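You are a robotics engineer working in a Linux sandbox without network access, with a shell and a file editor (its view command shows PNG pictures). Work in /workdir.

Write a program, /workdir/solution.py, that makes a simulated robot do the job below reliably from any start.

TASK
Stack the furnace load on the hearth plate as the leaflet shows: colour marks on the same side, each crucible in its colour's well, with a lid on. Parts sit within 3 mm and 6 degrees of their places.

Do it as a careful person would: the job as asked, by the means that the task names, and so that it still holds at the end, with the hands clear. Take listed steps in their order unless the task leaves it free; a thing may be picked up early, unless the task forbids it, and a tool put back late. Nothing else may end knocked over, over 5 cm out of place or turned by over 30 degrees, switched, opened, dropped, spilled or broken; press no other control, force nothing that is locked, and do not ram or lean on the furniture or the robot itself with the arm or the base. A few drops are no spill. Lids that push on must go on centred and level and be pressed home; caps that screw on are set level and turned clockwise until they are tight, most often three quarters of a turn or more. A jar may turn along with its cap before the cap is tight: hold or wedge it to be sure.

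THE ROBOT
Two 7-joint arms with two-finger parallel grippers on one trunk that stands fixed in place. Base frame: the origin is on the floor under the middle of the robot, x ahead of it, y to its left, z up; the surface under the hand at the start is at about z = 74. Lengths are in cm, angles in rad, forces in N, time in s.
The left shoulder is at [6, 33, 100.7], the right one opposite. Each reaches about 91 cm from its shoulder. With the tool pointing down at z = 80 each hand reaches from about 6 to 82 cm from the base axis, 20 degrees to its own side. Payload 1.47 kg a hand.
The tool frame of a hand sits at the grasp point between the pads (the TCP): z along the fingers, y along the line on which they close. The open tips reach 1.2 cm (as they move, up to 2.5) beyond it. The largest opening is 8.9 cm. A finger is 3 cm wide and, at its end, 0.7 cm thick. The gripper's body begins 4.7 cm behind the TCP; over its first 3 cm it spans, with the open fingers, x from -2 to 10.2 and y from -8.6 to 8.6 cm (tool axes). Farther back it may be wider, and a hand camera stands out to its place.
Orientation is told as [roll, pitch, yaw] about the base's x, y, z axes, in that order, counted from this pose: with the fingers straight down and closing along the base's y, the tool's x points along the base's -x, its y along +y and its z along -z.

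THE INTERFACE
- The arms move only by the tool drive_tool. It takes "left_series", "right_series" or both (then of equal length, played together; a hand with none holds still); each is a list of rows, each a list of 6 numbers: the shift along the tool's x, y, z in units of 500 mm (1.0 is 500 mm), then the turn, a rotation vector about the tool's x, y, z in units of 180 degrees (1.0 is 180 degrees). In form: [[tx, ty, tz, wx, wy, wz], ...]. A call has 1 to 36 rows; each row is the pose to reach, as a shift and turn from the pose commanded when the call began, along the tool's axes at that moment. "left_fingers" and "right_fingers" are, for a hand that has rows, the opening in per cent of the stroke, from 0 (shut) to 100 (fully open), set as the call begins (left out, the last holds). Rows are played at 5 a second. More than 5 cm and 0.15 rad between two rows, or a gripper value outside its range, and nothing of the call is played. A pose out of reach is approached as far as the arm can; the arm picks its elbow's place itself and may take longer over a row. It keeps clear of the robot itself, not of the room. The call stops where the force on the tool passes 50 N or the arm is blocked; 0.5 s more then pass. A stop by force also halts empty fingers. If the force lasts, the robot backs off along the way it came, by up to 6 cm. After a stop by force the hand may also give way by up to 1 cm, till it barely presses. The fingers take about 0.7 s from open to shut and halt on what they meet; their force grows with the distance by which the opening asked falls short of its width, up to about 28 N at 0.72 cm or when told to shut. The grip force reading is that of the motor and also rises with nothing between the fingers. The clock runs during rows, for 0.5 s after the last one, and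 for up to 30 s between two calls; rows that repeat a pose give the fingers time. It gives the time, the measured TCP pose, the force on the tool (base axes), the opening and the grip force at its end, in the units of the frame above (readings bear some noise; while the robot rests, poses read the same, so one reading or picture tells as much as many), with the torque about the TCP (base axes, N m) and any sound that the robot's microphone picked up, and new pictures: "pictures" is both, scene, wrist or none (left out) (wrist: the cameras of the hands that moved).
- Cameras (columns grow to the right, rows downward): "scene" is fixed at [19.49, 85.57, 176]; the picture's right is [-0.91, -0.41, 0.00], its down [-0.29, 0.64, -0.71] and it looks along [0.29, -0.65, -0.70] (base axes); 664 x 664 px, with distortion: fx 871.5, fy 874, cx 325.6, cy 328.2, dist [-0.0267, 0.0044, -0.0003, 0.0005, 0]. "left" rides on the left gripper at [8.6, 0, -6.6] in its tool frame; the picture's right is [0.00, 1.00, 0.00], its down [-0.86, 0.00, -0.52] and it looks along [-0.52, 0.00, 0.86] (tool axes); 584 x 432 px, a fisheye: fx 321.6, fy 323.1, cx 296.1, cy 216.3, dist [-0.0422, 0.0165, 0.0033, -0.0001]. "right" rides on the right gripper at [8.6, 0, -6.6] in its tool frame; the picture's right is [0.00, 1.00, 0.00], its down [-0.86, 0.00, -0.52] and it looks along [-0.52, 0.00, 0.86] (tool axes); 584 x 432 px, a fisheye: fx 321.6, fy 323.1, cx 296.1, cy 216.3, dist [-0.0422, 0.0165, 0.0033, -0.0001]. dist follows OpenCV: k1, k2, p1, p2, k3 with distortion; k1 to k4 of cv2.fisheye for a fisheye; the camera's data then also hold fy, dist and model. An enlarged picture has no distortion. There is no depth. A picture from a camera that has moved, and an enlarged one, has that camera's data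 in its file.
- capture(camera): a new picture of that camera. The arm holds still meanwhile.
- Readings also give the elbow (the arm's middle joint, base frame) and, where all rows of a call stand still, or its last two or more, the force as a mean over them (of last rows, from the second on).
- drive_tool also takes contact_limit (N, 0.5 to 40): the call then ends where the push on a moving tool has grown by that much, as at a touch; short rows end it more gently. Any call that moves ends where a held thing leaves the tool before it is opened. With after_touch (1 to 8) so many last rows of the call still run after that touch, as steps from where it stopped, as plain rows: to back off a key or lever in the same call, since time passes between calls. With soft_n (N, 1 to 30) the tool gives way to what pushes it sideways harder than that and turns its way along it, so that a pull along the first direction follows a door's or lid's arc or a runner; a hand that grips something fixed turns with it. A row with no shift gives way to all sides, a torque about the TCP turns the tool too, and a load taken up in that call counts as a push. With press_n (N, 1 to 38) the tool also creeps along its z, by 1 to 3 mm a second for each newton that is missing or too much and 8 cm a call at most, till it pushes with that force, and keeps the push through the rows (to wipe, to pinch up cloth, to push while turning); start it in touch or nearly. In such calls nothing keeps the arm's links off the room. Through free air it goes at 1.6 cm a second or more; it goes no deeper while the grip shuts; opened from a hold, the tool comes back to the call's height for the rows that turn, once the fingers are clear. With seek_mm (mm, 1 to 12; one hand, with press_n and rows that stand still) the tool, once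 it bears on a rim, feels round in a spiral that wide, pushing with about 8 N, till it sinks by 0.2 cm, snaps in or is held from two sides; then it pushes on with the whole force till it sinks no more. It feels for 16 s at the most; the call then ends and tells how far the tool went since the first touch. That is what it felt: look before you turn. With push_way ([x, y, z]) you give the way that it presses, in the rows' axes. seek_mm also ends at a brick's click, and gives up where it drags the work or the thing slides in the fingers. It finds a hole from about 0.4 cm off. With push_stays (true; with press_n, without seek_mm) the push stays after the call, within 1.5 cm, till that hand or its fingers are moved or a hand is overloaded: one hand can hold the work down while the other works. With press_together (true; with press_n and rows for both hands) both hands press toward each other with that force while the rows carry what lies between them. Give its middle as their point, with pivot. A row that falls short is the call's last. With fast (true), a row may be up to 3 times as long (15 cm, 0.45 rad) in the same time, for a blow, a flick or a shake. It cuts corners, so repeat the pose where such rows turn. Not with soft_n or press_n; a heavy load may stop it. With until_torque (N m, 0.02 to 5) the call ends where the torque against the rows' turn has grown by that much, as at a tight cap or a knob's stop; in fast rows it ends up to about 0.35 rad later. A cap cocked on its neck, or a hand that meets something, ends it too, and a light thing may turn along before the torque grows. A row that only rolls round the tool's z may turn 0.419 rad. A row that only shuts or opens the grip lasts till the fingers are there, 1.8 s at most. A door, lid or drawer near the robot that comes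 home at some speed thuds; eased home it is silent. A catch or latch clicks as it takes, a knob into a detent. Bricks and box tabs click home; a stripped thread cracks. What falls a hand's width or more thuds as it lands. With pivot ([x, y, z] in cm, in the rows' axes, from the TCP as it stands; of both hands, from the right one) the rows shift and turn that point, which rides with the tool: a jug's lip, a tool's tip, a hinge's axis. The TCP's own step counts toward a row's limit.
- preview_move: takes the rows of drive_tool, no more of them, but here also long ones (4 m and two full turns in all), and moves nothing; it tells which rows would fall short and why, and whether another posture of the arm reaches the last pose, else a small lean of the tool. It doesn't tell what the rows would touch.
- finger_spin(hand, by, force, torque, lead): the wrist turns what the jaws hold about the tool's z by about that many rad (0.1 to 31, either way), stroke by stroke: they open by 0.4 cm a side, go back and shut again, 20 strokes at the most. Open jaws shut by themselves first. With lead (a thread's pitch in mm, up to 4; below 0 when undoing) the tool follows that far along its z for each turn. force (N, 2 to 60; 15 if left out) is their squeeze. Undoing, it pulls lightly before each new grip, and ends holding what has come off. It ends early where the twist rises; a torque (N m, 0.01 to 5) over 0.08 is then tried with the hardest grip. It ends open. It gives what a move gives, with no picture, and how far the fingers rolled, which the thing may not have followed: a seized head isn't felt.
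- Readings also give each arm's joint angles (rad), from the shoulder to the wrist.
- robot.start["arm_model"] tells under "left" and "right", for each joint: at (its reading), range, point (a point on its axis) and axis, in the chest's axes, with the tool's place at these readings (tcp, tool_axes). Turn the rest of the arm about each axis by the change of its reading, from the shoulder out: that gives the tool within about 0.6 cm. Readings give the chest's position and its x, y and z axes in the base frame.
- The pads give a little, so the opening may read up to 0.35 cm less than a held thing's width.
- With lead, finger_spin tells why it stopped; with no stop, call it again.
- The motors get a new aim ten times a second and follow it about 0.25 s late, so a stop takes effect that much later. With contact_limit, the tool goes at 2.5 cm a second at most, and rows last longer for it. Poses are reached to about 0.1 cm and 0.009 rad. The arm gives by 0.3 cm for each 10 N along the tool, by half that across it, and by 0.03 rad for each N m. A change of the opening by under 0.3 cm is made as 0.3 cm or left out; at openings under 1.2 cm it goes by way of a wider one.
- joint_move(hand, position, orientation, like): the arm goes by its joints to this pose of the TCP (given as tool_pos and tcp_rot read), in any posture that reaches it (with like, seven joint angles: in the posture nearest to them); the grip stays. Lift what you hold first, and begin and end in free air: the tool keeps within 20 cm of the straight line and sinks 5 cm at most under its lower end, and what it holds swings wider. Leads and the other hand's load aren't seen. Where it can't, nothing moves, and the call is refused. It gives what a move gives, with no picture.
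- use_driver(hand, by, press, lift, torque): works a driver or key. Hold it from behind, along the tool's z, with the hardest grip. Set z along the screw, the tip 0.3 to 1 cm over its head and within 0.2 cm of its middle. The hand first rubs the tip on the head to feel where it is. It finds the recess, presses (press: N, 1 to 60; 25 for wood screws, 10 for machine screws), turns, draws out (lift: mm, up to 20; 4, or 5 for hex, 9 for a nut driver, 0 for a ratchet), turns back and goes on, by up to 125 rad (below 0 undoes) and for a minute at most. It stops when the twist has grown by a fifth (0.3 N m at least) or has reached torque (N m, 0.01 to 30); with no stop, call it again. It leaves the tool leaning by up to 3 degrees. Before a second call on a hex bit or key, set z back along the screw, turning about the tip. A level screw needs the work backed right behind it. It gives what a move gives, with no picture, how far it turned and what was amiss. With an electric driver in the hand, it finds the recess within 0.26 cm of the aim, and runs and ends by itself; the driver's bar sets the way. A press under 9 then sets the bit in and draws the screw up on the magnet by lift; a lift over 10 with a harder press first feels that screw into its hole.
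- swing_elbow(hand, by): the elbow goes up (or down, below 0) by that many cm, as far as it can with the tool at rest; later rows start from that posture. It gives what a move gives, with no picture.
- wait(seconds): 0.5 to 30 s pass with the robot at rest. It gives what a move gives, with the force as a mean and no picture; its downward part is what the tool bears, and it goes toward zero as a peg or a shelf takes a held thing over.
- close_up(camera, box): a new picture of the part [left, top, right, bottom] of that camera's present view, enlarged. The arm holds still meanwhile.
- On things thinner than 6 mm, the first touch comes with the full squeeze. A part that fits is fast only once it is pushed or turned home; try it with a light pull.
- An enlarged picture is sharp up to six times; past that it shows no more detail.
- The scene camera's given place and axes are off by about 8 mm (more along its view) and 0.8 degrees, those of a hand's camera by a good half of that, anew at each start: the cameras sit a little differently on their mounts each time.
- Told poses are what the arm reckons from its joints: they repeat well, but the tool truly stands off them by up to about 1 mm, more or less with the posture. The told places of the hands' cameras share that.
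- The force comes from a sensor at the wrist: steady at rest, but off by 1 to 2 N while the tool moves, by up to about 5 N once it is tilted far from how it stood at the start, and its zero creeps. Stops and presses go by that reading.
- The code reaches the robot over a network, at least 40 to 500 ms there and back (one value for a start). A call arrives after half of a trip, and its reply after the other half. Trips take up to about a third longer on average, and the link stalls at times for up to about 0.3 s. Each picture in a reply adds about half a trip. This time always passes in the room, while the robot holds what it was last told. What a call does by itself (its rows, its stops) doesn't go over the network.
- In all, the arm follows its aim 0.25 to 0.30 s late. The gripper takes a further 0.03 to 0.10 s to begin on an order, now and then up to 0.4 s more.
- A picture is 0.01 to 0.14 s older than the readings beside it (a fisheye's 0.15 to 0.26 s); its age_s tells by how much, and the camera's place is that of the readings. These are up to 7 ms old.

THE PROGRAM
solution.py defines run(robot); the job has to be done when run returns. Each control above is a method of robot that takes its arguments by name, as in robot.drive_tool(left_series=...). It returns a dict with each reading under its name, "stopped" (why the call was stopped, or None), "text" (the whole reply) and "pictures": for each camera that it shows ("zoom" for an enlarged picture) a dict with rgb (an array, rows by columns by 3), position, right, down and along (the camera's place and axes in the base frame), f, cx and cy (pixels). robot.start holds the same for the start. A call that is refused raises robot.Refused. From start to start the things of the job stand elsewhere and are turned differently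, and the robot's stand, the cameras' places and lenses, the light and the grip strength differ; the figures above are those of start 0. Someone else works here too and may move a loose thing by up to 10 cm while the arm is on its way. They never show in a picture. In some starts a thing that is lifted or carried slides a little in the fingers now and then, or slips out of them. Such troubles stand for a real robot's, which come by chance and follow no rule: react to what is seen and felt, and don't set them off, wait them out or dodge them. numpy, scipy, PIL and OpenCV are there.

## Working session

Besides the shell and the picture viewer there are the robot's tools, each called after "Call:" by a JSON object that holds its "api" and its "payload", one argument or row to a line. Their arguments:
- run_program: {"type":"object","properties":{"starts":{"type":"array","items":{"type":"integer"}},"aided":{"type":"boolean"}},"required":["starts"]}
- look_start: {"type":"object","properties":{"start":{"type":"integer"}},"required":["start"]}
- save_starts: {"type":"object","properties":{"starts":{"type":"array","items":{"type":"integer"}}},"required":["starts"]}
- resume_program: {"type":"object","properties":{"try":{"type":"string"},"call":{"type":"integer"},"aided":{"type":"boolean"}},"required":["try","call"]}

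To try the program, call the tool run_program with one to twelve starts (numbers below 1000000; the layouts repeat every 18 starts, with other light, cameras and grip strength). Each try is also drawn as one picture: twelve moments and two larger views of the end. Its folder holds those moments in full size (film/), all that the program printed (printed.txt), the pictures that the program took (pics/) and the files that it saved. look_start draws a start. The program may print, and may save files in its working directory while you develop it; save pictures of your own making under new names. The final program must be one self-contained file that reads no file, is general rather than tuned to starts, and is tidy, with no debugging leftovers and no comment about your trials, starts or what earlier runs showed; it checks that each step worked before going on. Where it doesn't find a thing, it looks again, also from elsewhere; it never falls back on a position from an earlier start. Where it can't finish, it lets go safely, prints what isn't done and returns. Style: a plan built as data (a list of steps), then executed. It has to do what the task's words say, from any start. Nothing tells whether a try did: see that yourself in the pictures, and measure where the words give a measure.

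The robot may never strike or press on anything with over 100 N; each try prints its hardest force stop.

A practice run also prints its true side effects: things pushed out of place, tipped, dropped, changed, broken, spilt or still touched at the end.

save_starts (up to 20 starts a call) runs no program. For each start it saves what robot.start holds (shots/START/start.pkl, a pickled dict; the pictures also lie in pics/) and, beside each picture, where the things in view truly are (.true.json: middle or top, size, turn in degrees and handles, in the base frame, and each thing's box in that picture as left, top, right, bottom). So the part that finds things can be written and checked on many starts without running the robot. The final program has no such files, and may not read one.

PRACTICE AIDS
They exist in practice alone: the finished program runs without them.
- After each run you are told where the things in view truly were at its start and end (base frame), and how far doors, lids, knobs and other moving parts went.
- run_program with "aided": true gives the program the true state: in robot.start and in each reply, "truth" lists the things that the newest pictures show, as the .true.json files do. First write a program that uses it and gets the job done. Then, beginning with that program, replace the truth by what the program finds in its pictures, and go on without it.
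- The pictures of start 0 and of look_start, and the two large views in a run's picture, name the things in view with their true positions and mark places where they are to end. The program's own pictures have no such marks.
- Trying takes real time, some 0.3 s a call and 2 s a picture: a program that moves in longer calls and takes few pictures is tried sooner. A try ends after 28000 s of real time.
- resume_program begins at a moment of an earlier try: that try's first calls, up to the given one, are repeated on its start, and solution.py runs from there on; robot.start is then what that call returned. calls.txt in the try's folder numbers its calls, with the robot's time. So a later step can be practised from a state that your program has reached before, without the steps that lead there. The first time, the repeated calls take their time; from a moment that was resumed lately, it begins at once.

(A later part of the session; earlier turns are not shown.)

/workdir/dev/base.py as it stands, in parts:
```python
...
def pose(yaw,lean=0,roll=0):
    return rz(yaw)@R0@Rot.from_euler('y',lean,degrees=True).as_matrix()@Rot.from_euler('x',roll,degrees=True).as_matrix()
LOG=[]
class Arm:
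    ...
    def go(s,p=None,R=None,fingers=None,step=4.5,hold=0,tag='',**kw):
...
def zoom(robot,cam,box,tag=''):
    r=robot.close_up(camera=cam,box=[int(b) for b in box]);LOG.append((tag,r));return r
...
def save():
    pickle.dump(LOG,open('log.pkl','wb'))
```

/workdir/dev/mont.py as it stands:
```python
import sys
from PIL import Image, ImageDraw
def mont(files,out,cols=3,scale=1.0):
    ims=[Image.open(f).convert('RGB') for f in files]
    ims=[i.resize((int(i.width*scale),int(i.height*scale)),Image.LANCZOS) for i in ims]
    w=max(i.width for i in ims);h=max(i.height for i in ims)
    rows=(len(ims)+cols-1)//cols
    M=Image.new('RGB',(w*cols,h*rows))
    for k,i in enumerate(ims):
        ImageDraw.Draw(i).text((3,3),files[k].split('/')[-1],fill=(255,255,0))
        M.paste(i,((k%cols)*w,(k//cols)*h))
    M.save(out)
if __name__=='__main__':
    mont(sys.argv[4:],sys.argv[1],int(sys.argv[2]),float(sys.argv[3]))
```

View /workdir/v/m.png

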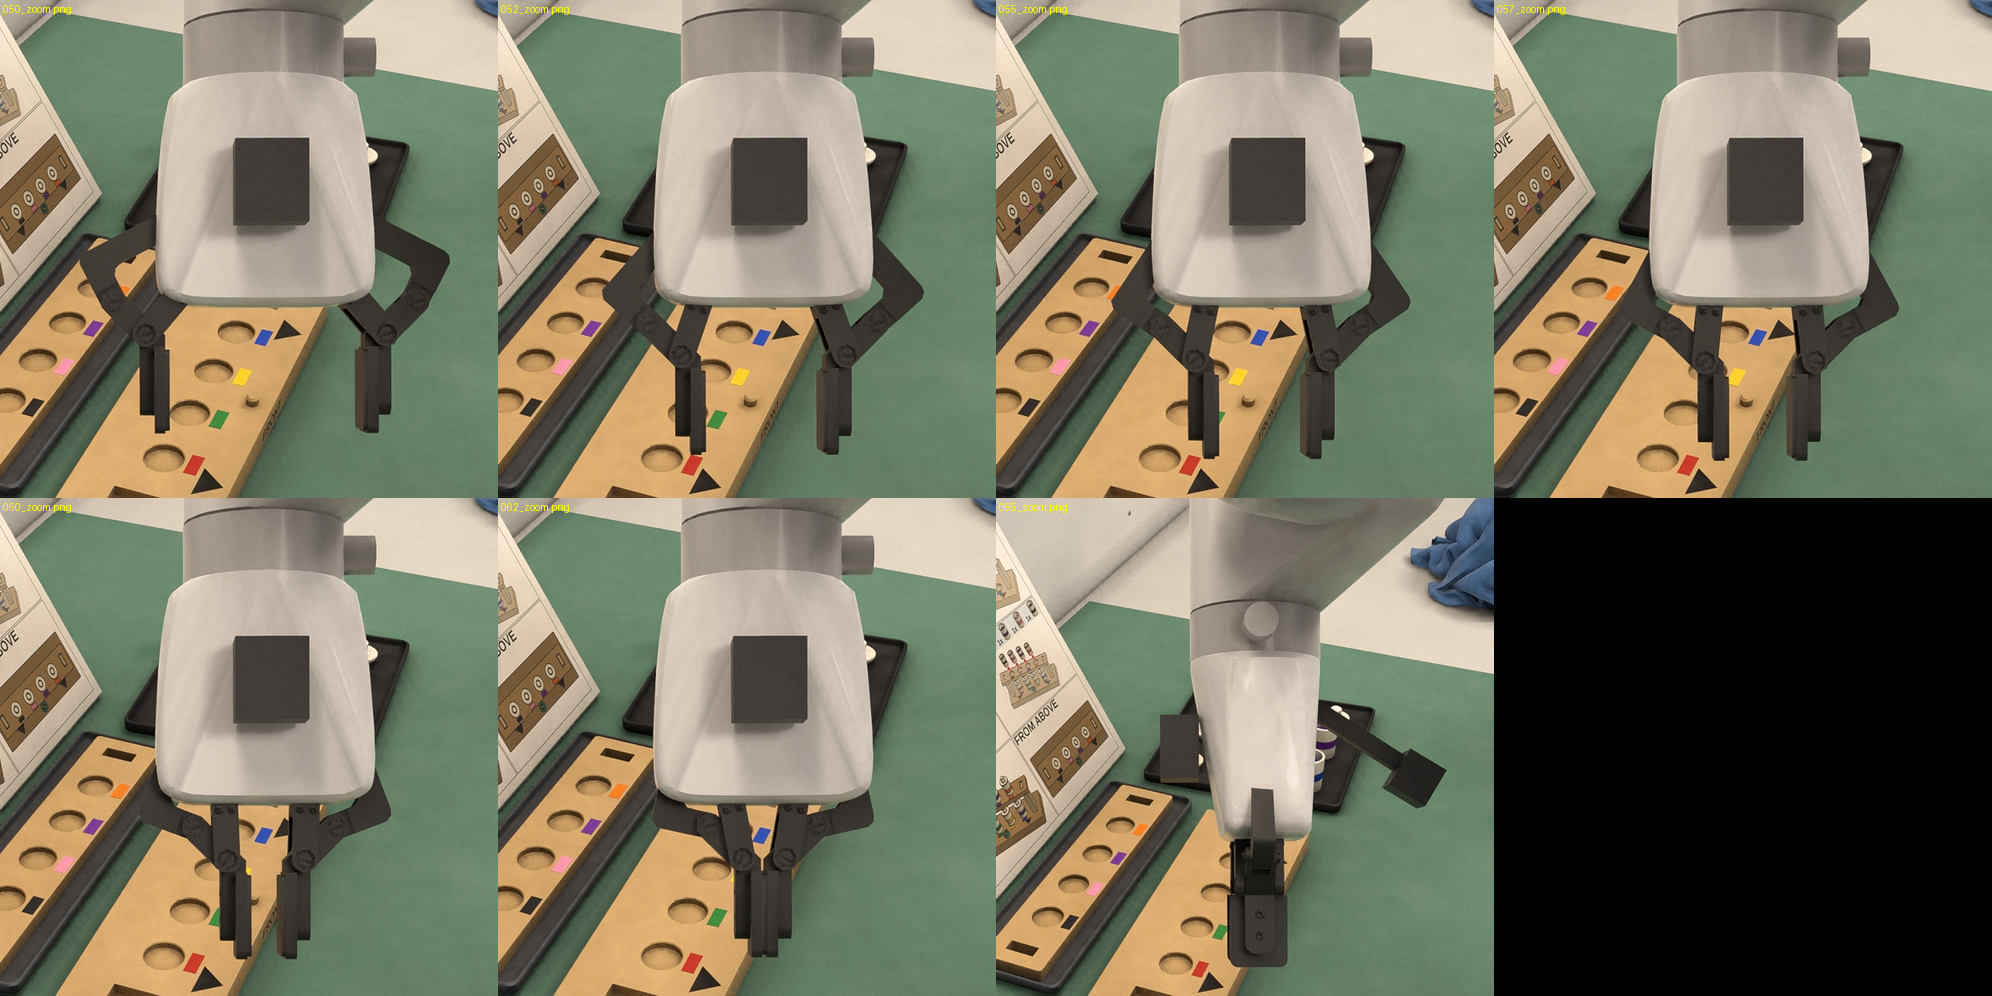

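View /workdir/v/m2.png

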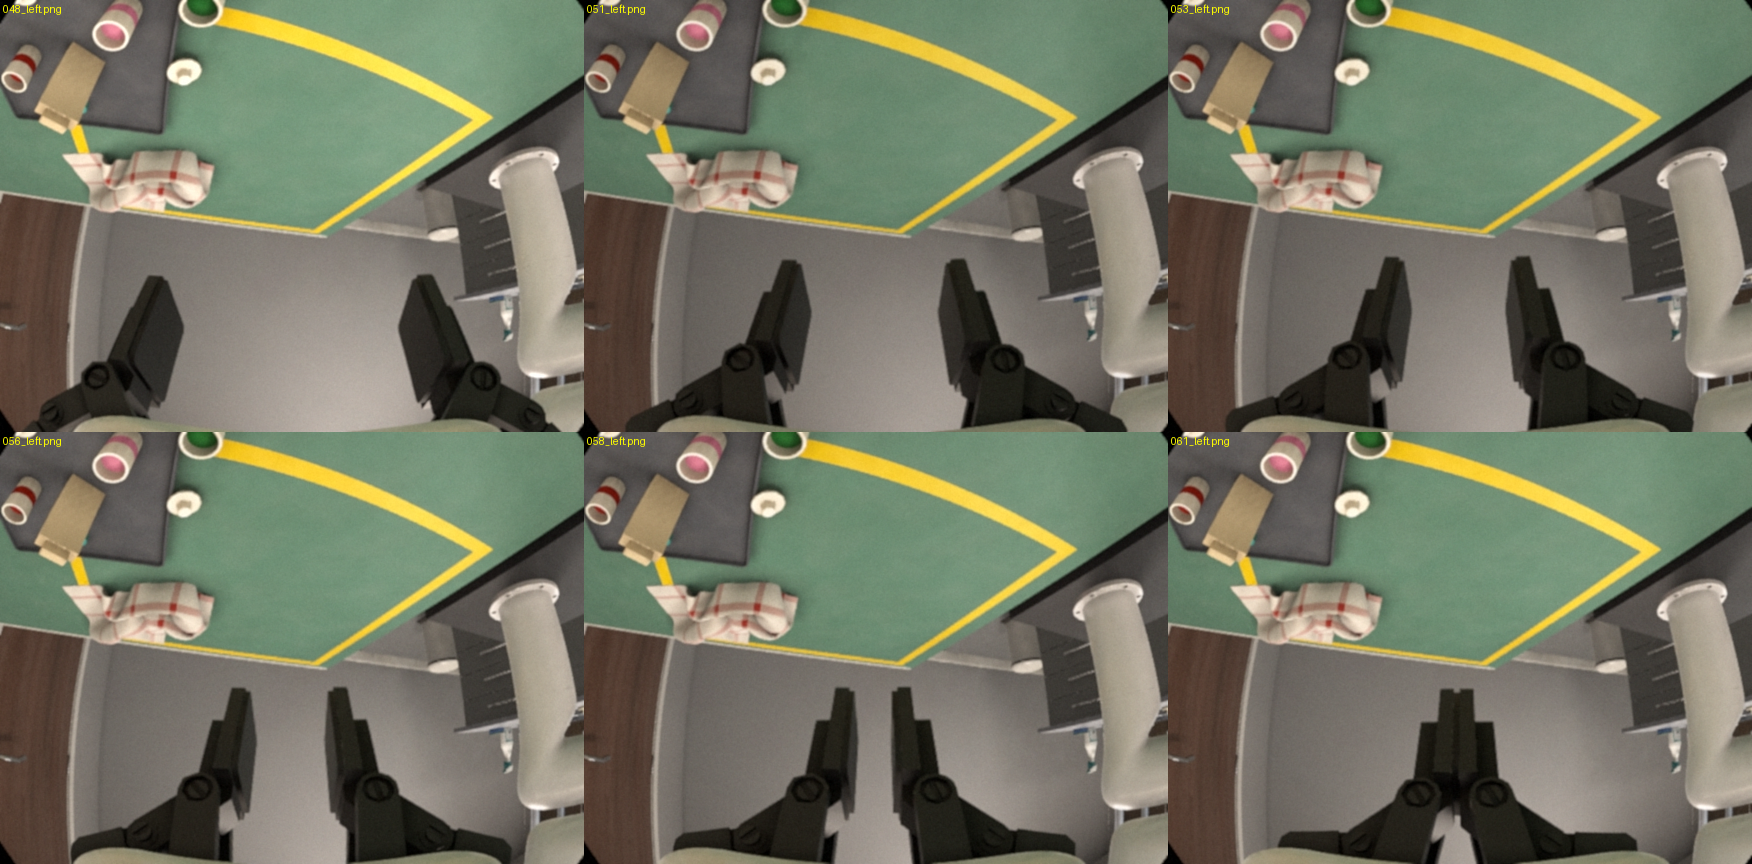

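```bash
cd /workdir/dev; cat >> base.py <<'EOF'
def proj(c,p):
    d=np.array(p)-c['position'];x,y,z=d@c['right'],d@c['down'],d@c['along']
    if c.get('model')=='fisheye':
        r=np.hypot(x,y);t=np.arctan2(r,z);k=c['dist'];td=t*(1+k[0]*t**2+k[1]*t**4+k[2]*t**6+k[3]*t**8)
        return np.array([c['cx']+c['f']*td*x/r,c['cy']+c['fy']*td*y/r])
    return np.array([c['cx']+c['f']*x/z,c['cy']+c['f']*y/z])
def aim(target,yaw,lean,dist,off=0):
    R=pose(yaw,lean);a=np.radians(31.15+off)
    al=R@np.array([-np.sin(a),0,np.cos(a)])
    return np.array(target)-al*dist-R@np.array([8.6,0,-6.6]),R
EOF
cat > e3.py <<'EOF'
def run(robot):
    L=Arm(robot,'left');Rr=Arm(robot,'right')
    LOG.append(('start',robot.start))
    Rr.go([40,-45,105])
    C=[59.3,3.8,76.2]
    for yaw,lean,d in ((10,0,28),(50,0,22),(90,0,26),(130,15,24),(180,31,30),(180,0,20),(230,0,26),(270,20,22)):
        p,R=aim(C,yaw,lean,d,-5)
        L.go(p,R,hold=2,tag='plate',pictures='wrist')
        zoom(robot,'left',[92,50,492,346],'plate')
        if yaw in (180,):
            zoom(robot,'left',[0,0,584,432],'plate')
            zoom(robot,'left',[50,100,300,285],'plate')
            zoom(robot,'left',[300,100,550,285],'plate')
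    p,R=aim([70,2,75.7],180,31,24,-5)
    L.go(p,R,hold=2,tag='shelf',pictures='wrist')
    zoom(robot,'left',[92,50,492,346],'shelf')
    zoom(robot,'left',[50,100,300,285],'shelf')
    zoom(robot,'left',[300,100,550,285],'shelf')
    L.go([50,25,100],pose(90))
    for name,c,yaw,lean,d in (('prop',[63.4,35,78.4],54,0,22),('prop',[63.4,35,78.4],144,-10,22),('ring',[65,41.9,75],180,0,19),('lid',[65,22.9,75.5],90,0,16),('lid',[53.8,34.9,75.3],20,-30,17),('cruc',[53.4,26.4,76],20,-30,17),('cruc',[53.4,26.4,76],90,0,15)):
        p,R=aim(c,yaw,lean,d,-5)
        print(p)
        L.go([p[0],p[1],95],R)
        r=L.go(p,R,hold=2,tag=name,pictures='wrist')
        u=proj(r['pictures']['left'],c);k=100 if name=='prop' else 60
        zoom(robot,'left',[u[0]-k,u[1]-k*.74,u[0]+k,u[1]+k*.74],name)
        L.go([p[0],p[1],95],R)
    save()
EOF
cat base.py e3.py > ../solution.py; python3 -c "
from base import *
print(pose(180,31)); print(aim([59.3,3.8,76.2],180,31,30)); print(aim([53.8,34.9,75.3],20,-30,17,-5));print(aim([63.4,35,78.4],144,-10,22,-5))"
```

```text
[[ 8.57167301e-01 -1.22464680e-16  5.15038075e-01]
 [-1.04972719e-16 -1.00000000e+00 -6.30739730e-17]
 [ 5.15038075e-01  0.00000000e+00 -8.57167301e-01]]
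(array([55.40615223,  3.8       , 96.11326556]), array([[ 8.57167301e-01, -1.22464680e-16,  5.15038075e-01],
       [-1.04972719e-16, -1.00000000e+00, -6.30739730e-17],
       [ 5.15038075e-01,  0.00000000e+00, -8.57167301e-01]]))
(array([50.63261631, 33.74716662, 83.3535821 ]), array([[-0.81379768, -0.34202014,  0.46984631],
       [-0.29619813,  0.93969262,  0.17101007],
       [-0.5       ,  0.        , -0.8660254 ]]))
(array([66.12024082, 33.02362936, 91.15810208]), array([[ 0.79672621, -0.58778525, -0.14048433],
       [-0.57885547, -0.80901699,  0.10206784],
       [-0.17364818,  0.        , -0.98480775]]))
```

Call:
{"api": "run_program", "payload": {
  "starts": [2],
  "aided": true
}}

```text
start 2: the program ran to its end; ended at 91 s after 56 calls; force stops 0; side effects: none; picture: runs/006_start2/film.png
truly, at the start (base frame, cm): hearth plate middle [59.3, 3.8, 75.5], turned -88.0 degrees; kiln shelf middle [71.5, 2.0, 75.1], turned -90.0 degrees; kiln prop middle [63.4, 35.0, 78.4], turned -126.0 degrees; kiln prop middle [70.8, -31.3, 78.4], turned -85.0 degrees; firing ring middle [65.0, 41.9, 75.0], turned -90.0 degrees; red powder crucible middle [69.6, 35.1, 76.4], turned -4.0 degrees; crucible lid middle [53.8, 34.9, 75.3], turned -108.0 degrees; green powder crucible middle [53.4, 26.4, 76.0], turned 123.0 degrees; crucible lid middle [65.0, 22.9, 75.5], turned -90.0 degrees; yellow powder crucible middle [65.1, -31.8, 76.4], turned -85.0 degrees; crucible lid middle [68.1, 27.4, 75.5], turned -88.0 degrees; blue powder crucible middle [57.8, -19.6, 76.4], turned -85.0 degrees; crucible lid middle [71.2, 22.9, 75.5], turned -90.0 degrees; black powder crucible middle [58.8, 22.9, 76.4], turned -90.0 degrees; crucible lid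 middle [58.9, -32.4, 75.5], turned -85.0 degrees; pink powder crucible middle [59.3, 29.3, 76.4], turned 149.0 degrees
truly, at the end (base frame, cm): hearth plate middle [59.3, 3.8, 75.5], turned -88.0 degrees; kiln shelf middle [71.5, 2.0, 75.1], turned -90.0 degrees; kiln prop middle [63.4, 35.0, 78.4], turned -126.0 degrees; kiln prop middle [70.8, -31.3, 78.4], turned -85.0 degrees; firing ring middle [65.0, 41.9, 75.0], turned -90.0 degrees; red powder crucible middle [69.6, 35.1, 76.4], turned -4.0 degrees; crucible lid middle [53.8, 34.9, 75.3], turned -108.0 degrees; green powder crucible middle [53.4, 26.4, 76.0], turned 123.0 degrees; crucible lid middle [65.0, 22.9, 75.5], turned -90.0 degrees; yellow powder crucible middle [65.1, -31.8, 76.4], turned -85.0 degrees; crucible lid middle [68.1, 27.4, 75.5], turned -88.0 degrees; blue powder crucible middle [57.8, -19.6, 76.4], turned -85.0 degrees; crucible lid middle [71.2, 22.9, 75.5], turned -90.0 degrees; black powder crucible middle [58.8, 22.9, 76.4], turned -90.0 degrees; crucible lid middle [58.9, -32.4, 75.5], turned -85.0 degrees; pink powder crucible middle [59.3, 29.3, 76.4], turned 149.0 degrees
0.2  0.1] None
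ring left t 60.2 p [64.81 41.88 85.49] err [ 0.04 -0.02  0.03] [ 0.17 -0.11  0.09] q [ 0.559  0.756 -0.929  1.616  0.658  1.108 -0.541] w 8.9 0.0 F [ 0.1  0.2 -0.1] None
 left t 62.5 p [64.79 41.85 95.02] err [ 0.02 -0.05  0.02] [ 0.17 -0.11  0.09] q [ 0.56   0.642 -0.979  1.489  0.539  1.297 -0.469] w 8.9 0.0 F [-0.1  0.1 -0.3] None
[65.         24.44843713 83.26229303]
 left t 65.9 p [65.03 24.39 94.98] err [ 0.03 -0.06 -0.02] [-0.11 -0.23  0.13] q [ 0.653  0.527 -0.667  1.496  0.337  1.234 -1.628] w 8.9 0.1 F [ 0.2  0.4 -0.1] None
lid left t 67.8 p [64.98 24.44 83.22] err [-0.02 -0.01 -0.04] [ 0.   -0.23  0.01] q [ 0.634  0.654 -0.606  1.649  0.433  0.972 -1.693] w 8.9 0.1 F [-0.1  0.   0. ] None
 left t 70.2 p [64.97 24.39 94.92] err [-0.03 -0.06 -0.08] [-0.11 -0.11  0.13] q [ 0.654  0.525 -0.668  1.497  0.337  1.232 -1.63 ] w 8.9 0.1 F [ 0.2 -0.5 -0.6] None
[50.63261631 33.74716662 83.3535821 ]
 left t 73.2 p [50.66 33.64 94.99] err [ 0.03 -0.11 -0.01] [ 0.2  -0.26 -0.23] q [ 0.794 -0.424 -0.754  2.555 -0.946  0.583 -2.056] w 8.9 0.1 F [-0.1 -0.2 -0.3] None
lid left t 75.1 p [50.71 33.78 83.33] err [ 0.08  0.03 -0.02] [ 0.16 -0.15 -0.  ] q [ 0.709  0.04  -0.827  2.576 -1.293  0.094 -1.635] w 8.9 0.0 F [ 0.2 -0.1  0.1] None
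 left t 77.6 p [50.63 33.72 95.04] err [-0.   -0.03  0.04] [ 0.07 -0.18 -0.06] q [ 0.785 -0.424 -0.749  2.553 -0.937  0.583 -2.059] w 8.9 0.0 F [ 0.2 -0.2 -0.1] None
[50.23261631 25.24716662 84.0535821 ]
 left t 79.2 p [50.25 25.25 94.99] err [ 0.02  0.   -0.01] [ 0.25 -0.12  0.11] q [ 0.866 -0.333 -0.59   2.512 -0.878  0.642 -1.878] w 8.9 0.1 F [ 0.   0.  -0.1] None
cruc left t 81.1 p [50.3  25.29 84.02] err [ 0.07  0.04 -0.03] [ 0.21 -0.13 -0.03] q [ 0.778  0.007 -0.621  2.559 -1.164  0.267 -1.543] w 8.9 0.1 F [ 0.2 -0.2 -0.1] None
 left t 83.7 p [50.22 25.21 95.  ] err [-0.01 -0.04  0.  ] [ 0.12 -0.04 -0.06] q [ 0.876 -0.339 -0.6    2.513 -0.88   0.642 -1.88 ] w 8.9 0.0 F [ 0.  -0.2 -0.2] None
[53.4        28.38915981 82.86464972]
 left t 86.6 p [53.44 28.44 95.05] err [0.04 0.05 0.05] [ 0.   0.  -0.1] q [ 0.815  0.054 -0.731  2.042  0.042  1.059 -1.508] w 8.9 0.1 F [ 0.3 -0.2  0. ] None
cruc left t 88.6 p [53.41 28.42 82.82] err [ 0.01  0.03 -0.04] [ 0.    0.   -0.22] q [ 0.78   0.291 -0.698  2.19   0.274  0.745 -1.677] w 8.9 0.1 F [0.1 0.  0. ] None
 left t 91.0 p [53.39 28.37 94.98] err [-0.01 -0.02 -0.02] [-0.   -0.11 -0.27] q [ 0.824  0.051 -0.738  2.047  0.038  1.056 -1.508] w 8.9 0.0 F [-0.2  0.  -0.3] None
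```

```bash
cd /workdir; ls runs/006_start2/pics/*zoom.png | wc -l;  python3 dev/mont.py v/m.png 4 0.75 $(ls runs/006_start2/pics/*zoom.png | head -16); python3 dev/mont.py v/m2.png 3 1 $(ls runs/006_start2/pics/*zoom.png | tail -9); python3 -c "
import pickle,numpy as np
from scipy.spatial.transform import Rotation as Rot
np.set_printoptions(precision=3,suppress=True,linewidth=200)
L=pickle.load(open('runs/006_start2/log.pkl','rb'))
for t,r in L:
    if 'left_tool_pos' in r: p=np.array(r['left_tool_pos']);R=Rot.from_euler('xyz',r['left_tcp_rot']).as_matrix()@np.diag([-1,1,-1])
    for k,c in r['pictures'].items():
        if k in('left','zoom'): print(t,k,c['rgb'].shape,R.T@(c['position']-p),R.T@c['along'],R.T@c['right'],c['f'],c['cx'],c['cy'],c['age_s'])
"
```

```text
24
start left (432, 584, 3) [ 8.693  0.037 -6.613] [-0.516  0.     0.857] [-0.001  1.    -0.001] 321.6 296.1 216.3 0.18
plate left (432, 584, 3) [ 8.692  0.04  -6.6  ] [-0.515  0.     0.857] [-0.001  1.    -0.001] 321.6 296.1 216.3 0.183
plate zoom (584, 584, 3) [ 8.673  0.088 -6.6  ] [-0.515  0.     0.857] [-0.001  1.    -0.001] 350.9 300.2 323.6 0.188
plate left (432, 584, 3) [ 8.656  0.059 -6.612] [-0.516  0.002  0.856] [ 0.001  1.    -0.002] 321.6 296.1 216.3 0.181
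plate zoom (584, 584, 3) [ 8.662  0.067 -6.612] [-0.516  0.002  0.856] [ 0.     1.    -0.002] 350.9 300.2 323.6 0.182
plate left (432, 584, 3) [ 8.617  0.041 -6.637] [-0.517  0.002  0.856] [ 0.001  1.    -0.002] 321.6 296.1 216.3 0.195
plate zoom (584, 584, 3) [ 8.607  0.051 -6.637] [-0.517  0.002  0.856] [ 0.     1.    -0.002] 350.9 300.2 323.6 0.203
plate left (432, 584, 3) [ 8.6    0.005 -6.656] [-0.517  0.001  0.856] [ 0.     1.    -0.001] 321.6 296.1 216.3 0.195
plate zoom (584, 584, 3) [ 8.608  0.003 -6.633] [-0.518  0.001  0.855] [-0.     1.    -0.001] 350.9 300.2 323.6 0.183
plate left (432, 584, 3) [ 8.588 -0.054 -6.644] [-0.518 -0.001  0.855] [-0.     1.     0.001] 321.6 296.1 216.3 0.174
plate zoom (584, 584, 3) [ 8.586 -0.054 -6.622] [-0.519 -0.001  0.855] [-0.     1.     0.001] 350.9 300.2 323.6 0.183
plate zoom (584, 584, 3) [ 8.586 -0.054 -6.622] [-0.519 -0.001  0.855] [-0.     1.     0.001] 136.1 291.8 291.8 0.184
plate zoom (584, 584, 3) [ 8.586 -0.054 -6.622] [-0.519 -0.001  0.855] [-0.     1.     0.001] 544.9 576.7 350.8 0.182
plate zoom (584, 584, 3) [ 8.577 -0.054 -6.627] [-0.519 -0.001  0.855] [-0.     1.     0.001] 529.2 -6.6 350.4 0.197
plate left (432, 584, 3) [ 8.583 -0.017 -6.613] [-0.519 -0.001  0.855] [-0.002  1.    -0.   ] 321.6 296.1 216.3 0.184
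plate zoom (584, 584, 3) [ 8.573 -0.007 -6.643] [-0.518 -0.001  0.855] [-0.002  1.     0.   ] 350.9 300.2 323.6 0.182
plate zoom (584, 584, 3) [ 8.573 -0.007 -6.643] [-0.518 -0.001  0.855] [-0.002  1.     0.   ] 136.1 291.8 291.8 0.183
plate zoom (584, 584, 3) [ 8.573 -0.017 -6.643] [-0.518 -0.001  0.855] [-0.002  1.     0.   ] 544.9 576.7 350.8 0.202
plate zoom (584, 584, 3) [ 8.573 -0.007 -6.643] [-0.518 -0.001  0.855] [-0.002  1.     0.   ] 529.2 -6.6 350.4 0.18
plate left (432, 584, 3) [ 8.651 -0.08  -6.623] [-0.518 -0.     0.856] [0.    1.    0.001] 321.6 296.1 216.3 0.198
plate zoom (584, 584, 3) [ 8.651 -0.08  -6.613] [-0.518 -0.001  0.856] [-0.     1.     0.001] 350.9 300.2 323.6 0.189
plate left (432, 584, 3) [ 8.665 -0.065 -6.592] [-0.517 -0.001  0.856] [-0.001  1.     0.001] 321.6 296.1 216.3 0.205
plate zoom (584, 584, 3) [ 8.68  -0.055 -6.576] [-0.517 -0.002  0.856] [-0.001  1.     0.001] 350.9 300.2 323.6 0.173
shelf left (432, 584, 3) [ 8.595 -0.03  -6.656] [-0.52  -0.001  0.854] [-0.     1.     0.001] 321.6 296.1 216.3 0.181
shelf zoom (584, 584, 3) [ 8.59  -0.03  -6.648] [-0.52  -0.001  0.854] [0.    1.    0.001] 350.9 300.2 323.6 0.189
shelf zoom (584, 584, 3) [ 8.59  -0.03  -6.648] [-0.52  -0.001  0.854] [0.    1.    0.001] 544.9 576.7 350.8 0.187
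shelf zoom (584, 584, 3) [ 8.59  -0.03  -6.648] [-0.52  -0.001  0.854] [0.    1.    0.001] 529.2 -6.6 350.4 0.189
prop left (432, 584, 3) [ 8.641  0.084 -6.633] [-0.516  0.002  0.856] [-0.001  1.    -0.002] 321.6 296.1 216.3 0.181
prop zoom (584, 584, 3) [ 8.641  0.084 -6.633] [-0.516  0.002  0.856] [-0.     1.    -0.002] 869.1 298.4 376.2 0.193
prop left (432, 584, 3) [ 8.56   0.023 -6.622] [-0.519 -0.     0.855] [-0.001  1.     0.   ] 321.6 296.1 216.3 0.178
prop zoom (584, 584, 3) [ 8.553  0.015 -6.631] [-0.519 -0.     0.855] [-0.001  1.    -0.   ] 868.0 292.2 379.0 0.196
ring left (432, 584, 3) [ 8.583 -0.036 -6.593] [-0.519 -0.001  0.855] [-0.001  1.     0.   ] 321.6 296.1 216.3 0.201
ring zoom (584, 584, 3) [ 8.583 -0.036 -6.613] [-0.519 -0.     0.855] [-0.  1.  0.] 1514.7 287.4 432.2 0.185
lid left (432, 584, 3) [ 8.62   0.045 -6.63 ] [-0.517  0.003  0.856] [-0.     1.    -0.003] 321.6 296.1 216.3 0.185
lid zoom (584, 584, 3) [ 8.61   0.045 -6.66 ] [-0.517  0.003  0.856] [ 0.     1.    -0.003] 1514.7 302.3 427.5 0.19
lid left (432, 584, 3) [ 8.684  0.058 -6.661] [-0.515 -0.     0.857] [-0.001  1.    -0.001] 321.6 296.1 216.3 0.188
lid zoom (584, 584, 3) [ 8.684  0.039 -6.673] [-0.515 -0.001  0.857] [-0.001  1.    -0.   ] 1514.7 302.3 427.5 0.196
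cruc left (432, 584, 3) [ 8.68   0.05  -6.648] [-0.516  0.001  0.857] [-0.     1.    -0.001] 321.6 296.1 216.3 0.19
cruc zoom (584, 584, 3) [ 8.673  0.041 -6.667] [-0.516  0.     0.857] [-0.  1. -0.] 1514.7 302.3 427.5 0.205
cruc left (432, 584, 3) [ 8.61   0.077 -6.58 ] [-0.518  0.002  0.855] [-0.001  1.    -0.003] 321.6 296.1 216.3 0.186
cruc zoom (584, 584, 3) [ 8.61   0.077 -6.6  ] [-0.518  0.001  0.855] [-0.001  1.    -0.002] 1512.9 307.4 432.4 0.194
```

View /workdir/v/m.png

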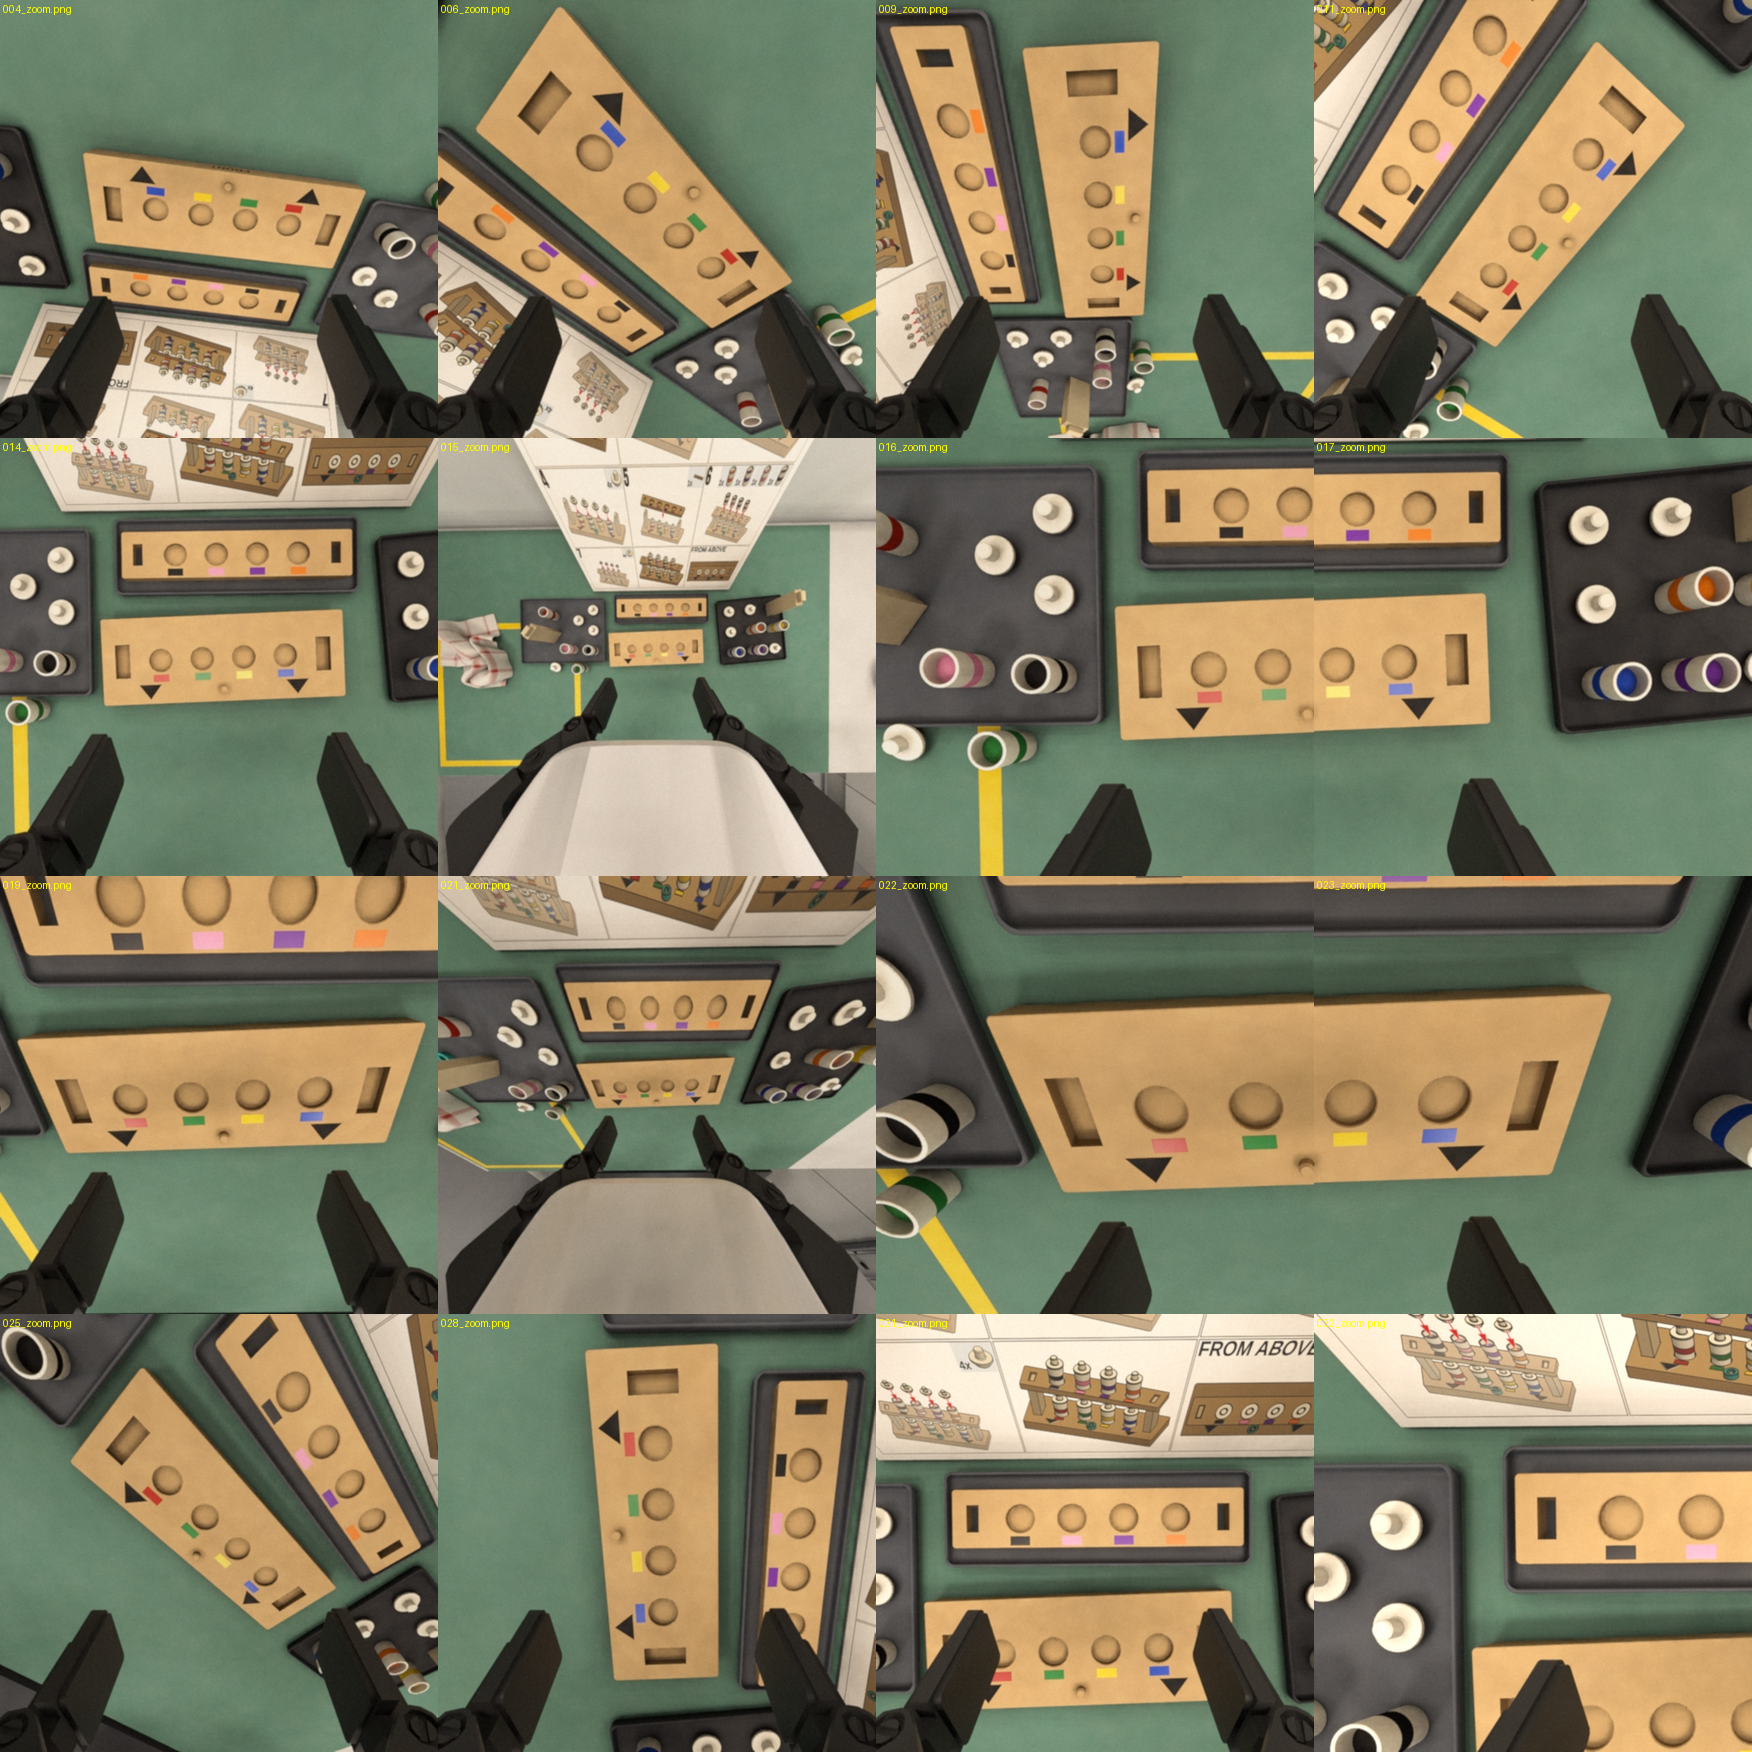

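View /workdir/v/m2.png

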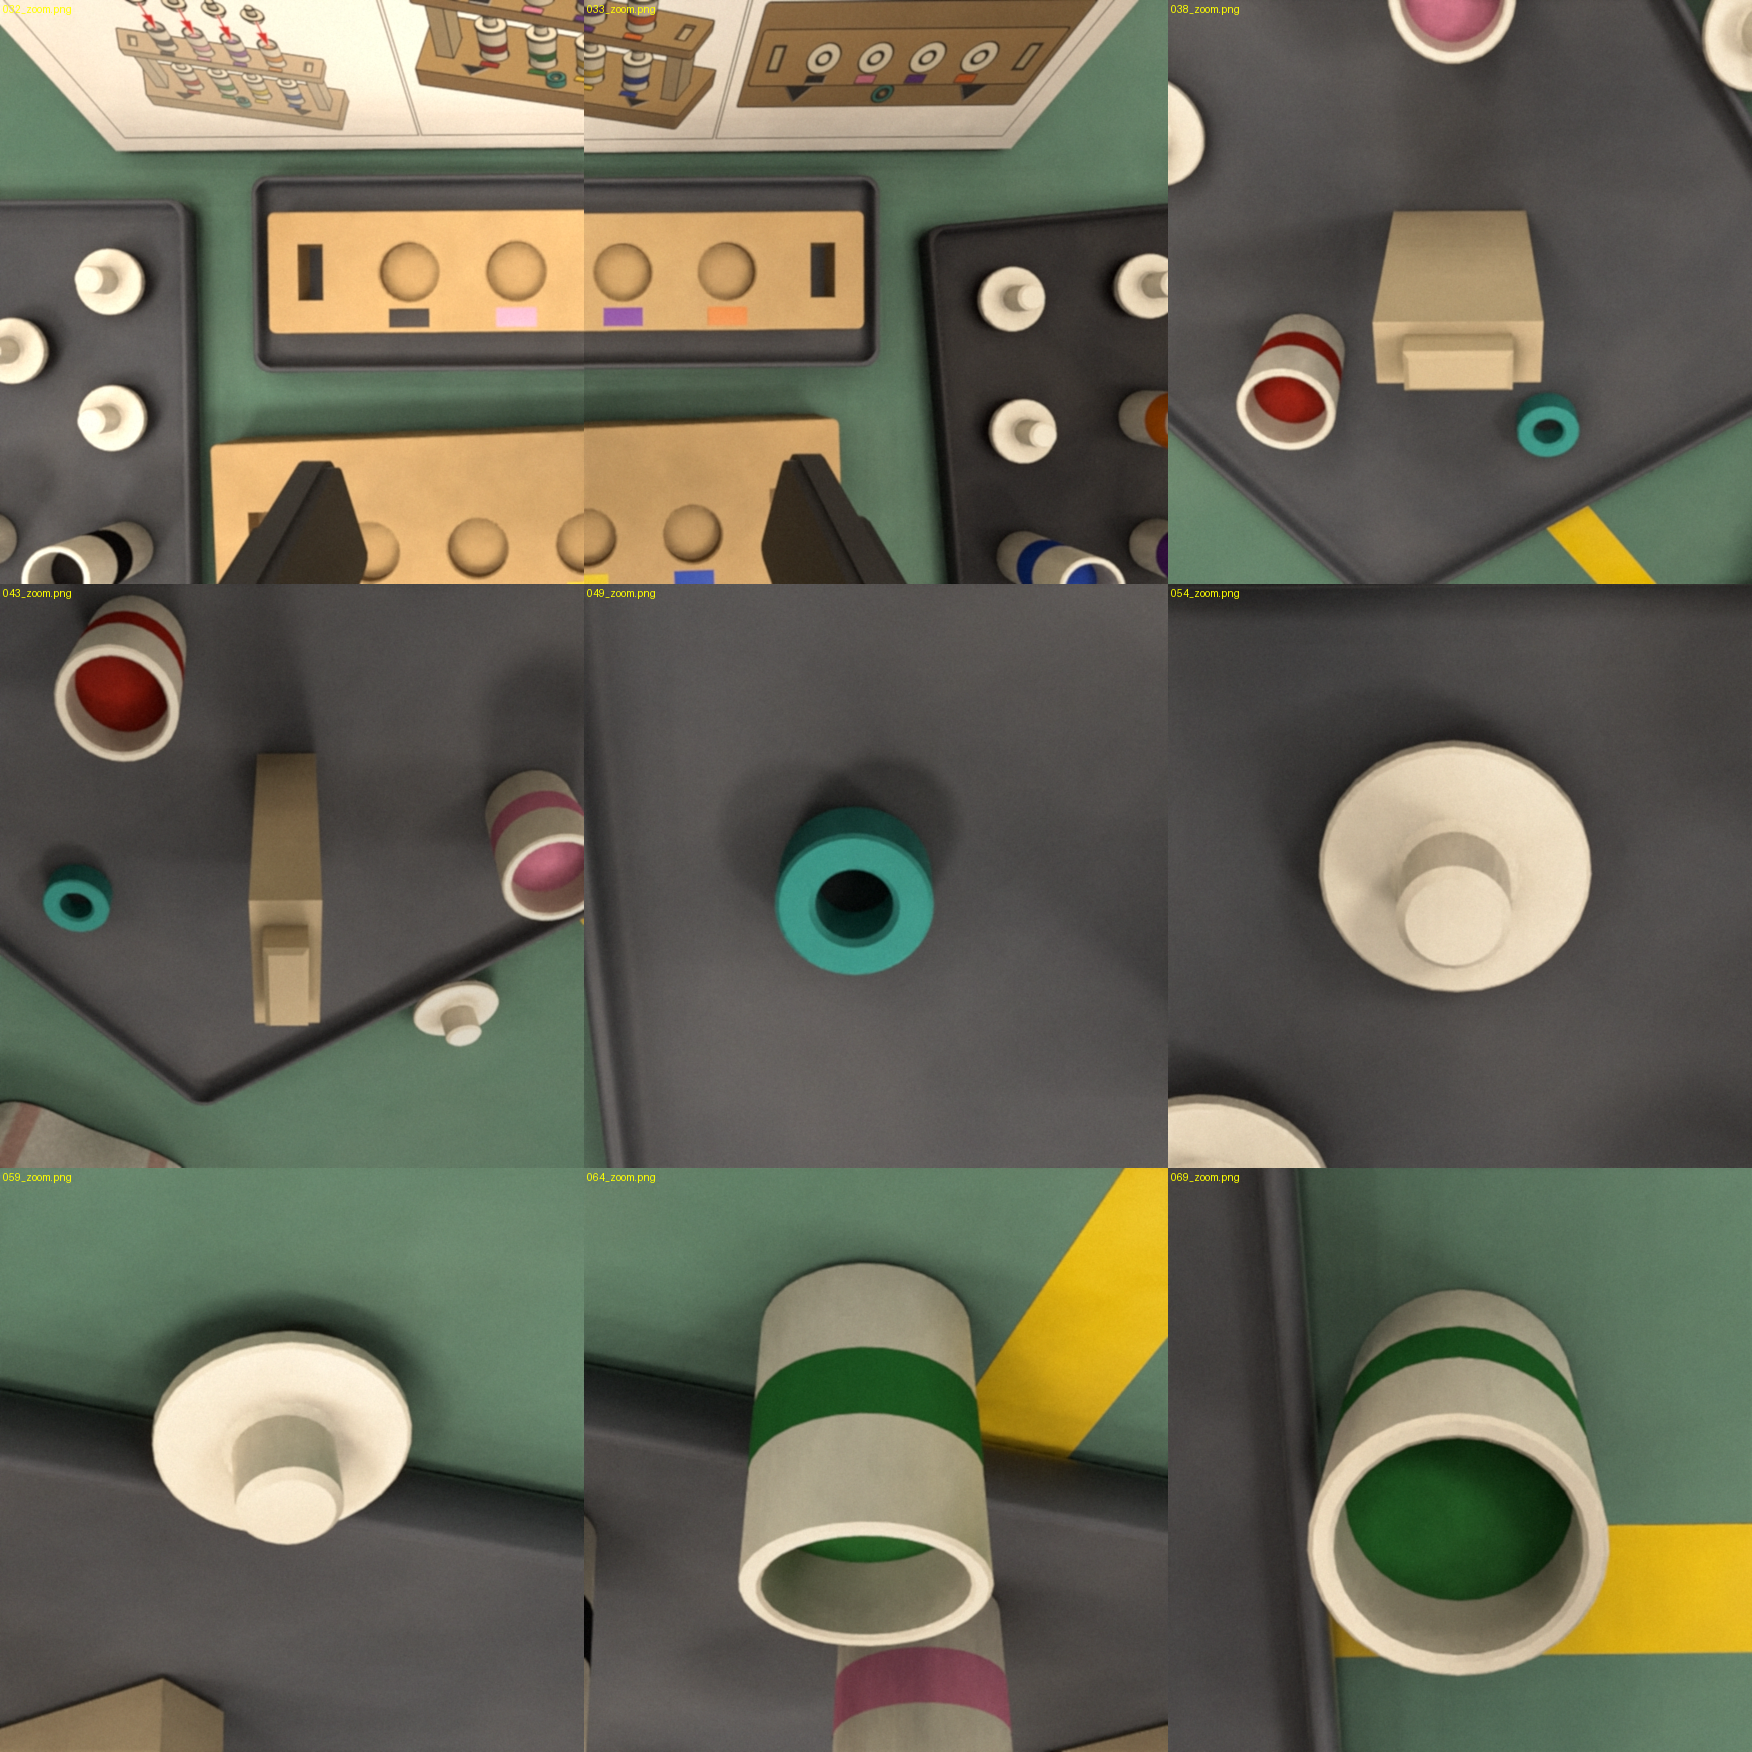

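```bash
cd /workdir/dev; cat > vis0.py <<'EOF'
import numpy as np, pickle, cv2
from scipy.spatial.transform import Rotation as Rot
from scipy.optimize import least_squares
from scipy.ndimage import map_coordinates, gaussian_filter
np.set_printoptions(precision=3,suppress=True,linewidth=200)
R0=np.diag([-1.,1,-1])
def load(run):
    L=pickle.load(open(f'/workdir/runs/{run}/log.pkl','rb'));out=[]
    for t,r in L:
        if 'left_tool_pos' in r: p=np.array(r['left_tool_pos']);R=Rot.from_euler('xyz',r['left_tcp_rot']).as_matrix()@R0
        if 'zoom' in r['pictures']:
            c=dict(r['pictures']['zoom']);c['tp']=p;c['tR']=R;c['tag']=t
            c['R']=Rot.from_matrix(np.stack([c['right'],c['down'],c['along']],1)).as_matrix();c['p']=c['position']
            out.append(c)
    return out
def pr(c,P):
    d=(P-c['p'])@c['R'];return d[...,:2]/d[...,2:]*c['f']+[c['cx'],c['cy']]
def rect(c,o,yaw,w,h,s=40):
    a=np.radians(yaw);ex=np.array([np.cos(a),np.sin(a),0]);ey=np.array([-np.sin(a),np.cos(a),0])
    X,Y=np.meshgrid(np.arange(-w*s,w*s+1)/s,-np.arange(-h*s,h*s+1)/s)
    u=pr(c,np.array(o)+X[...,None]*ex+Y[...,None]*ey).astype(np.float32)
    return cv2.remap(c['rgb'],u[...,0],u[...,1],cv2.INTER_CUBIC)
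EOF
python3 -c "
from vis0 import *
V=load('006_start2')
a=rect(V[4],[59.3,3.8,76.2],-88,15,6,50);b=rect(V[14],[71.5,2,75.7],-90,15,4,50)
for im in (a,b):
    for x in range(0,im.shape[1],50): im[::4,x]=255
    for y in range(0,im.shape[0],50): im[y,::4]=255
cv2.imwrite('../v/m.png',np.vstack([a,b])[...,::-1])
"
```

```text
(no output)
```

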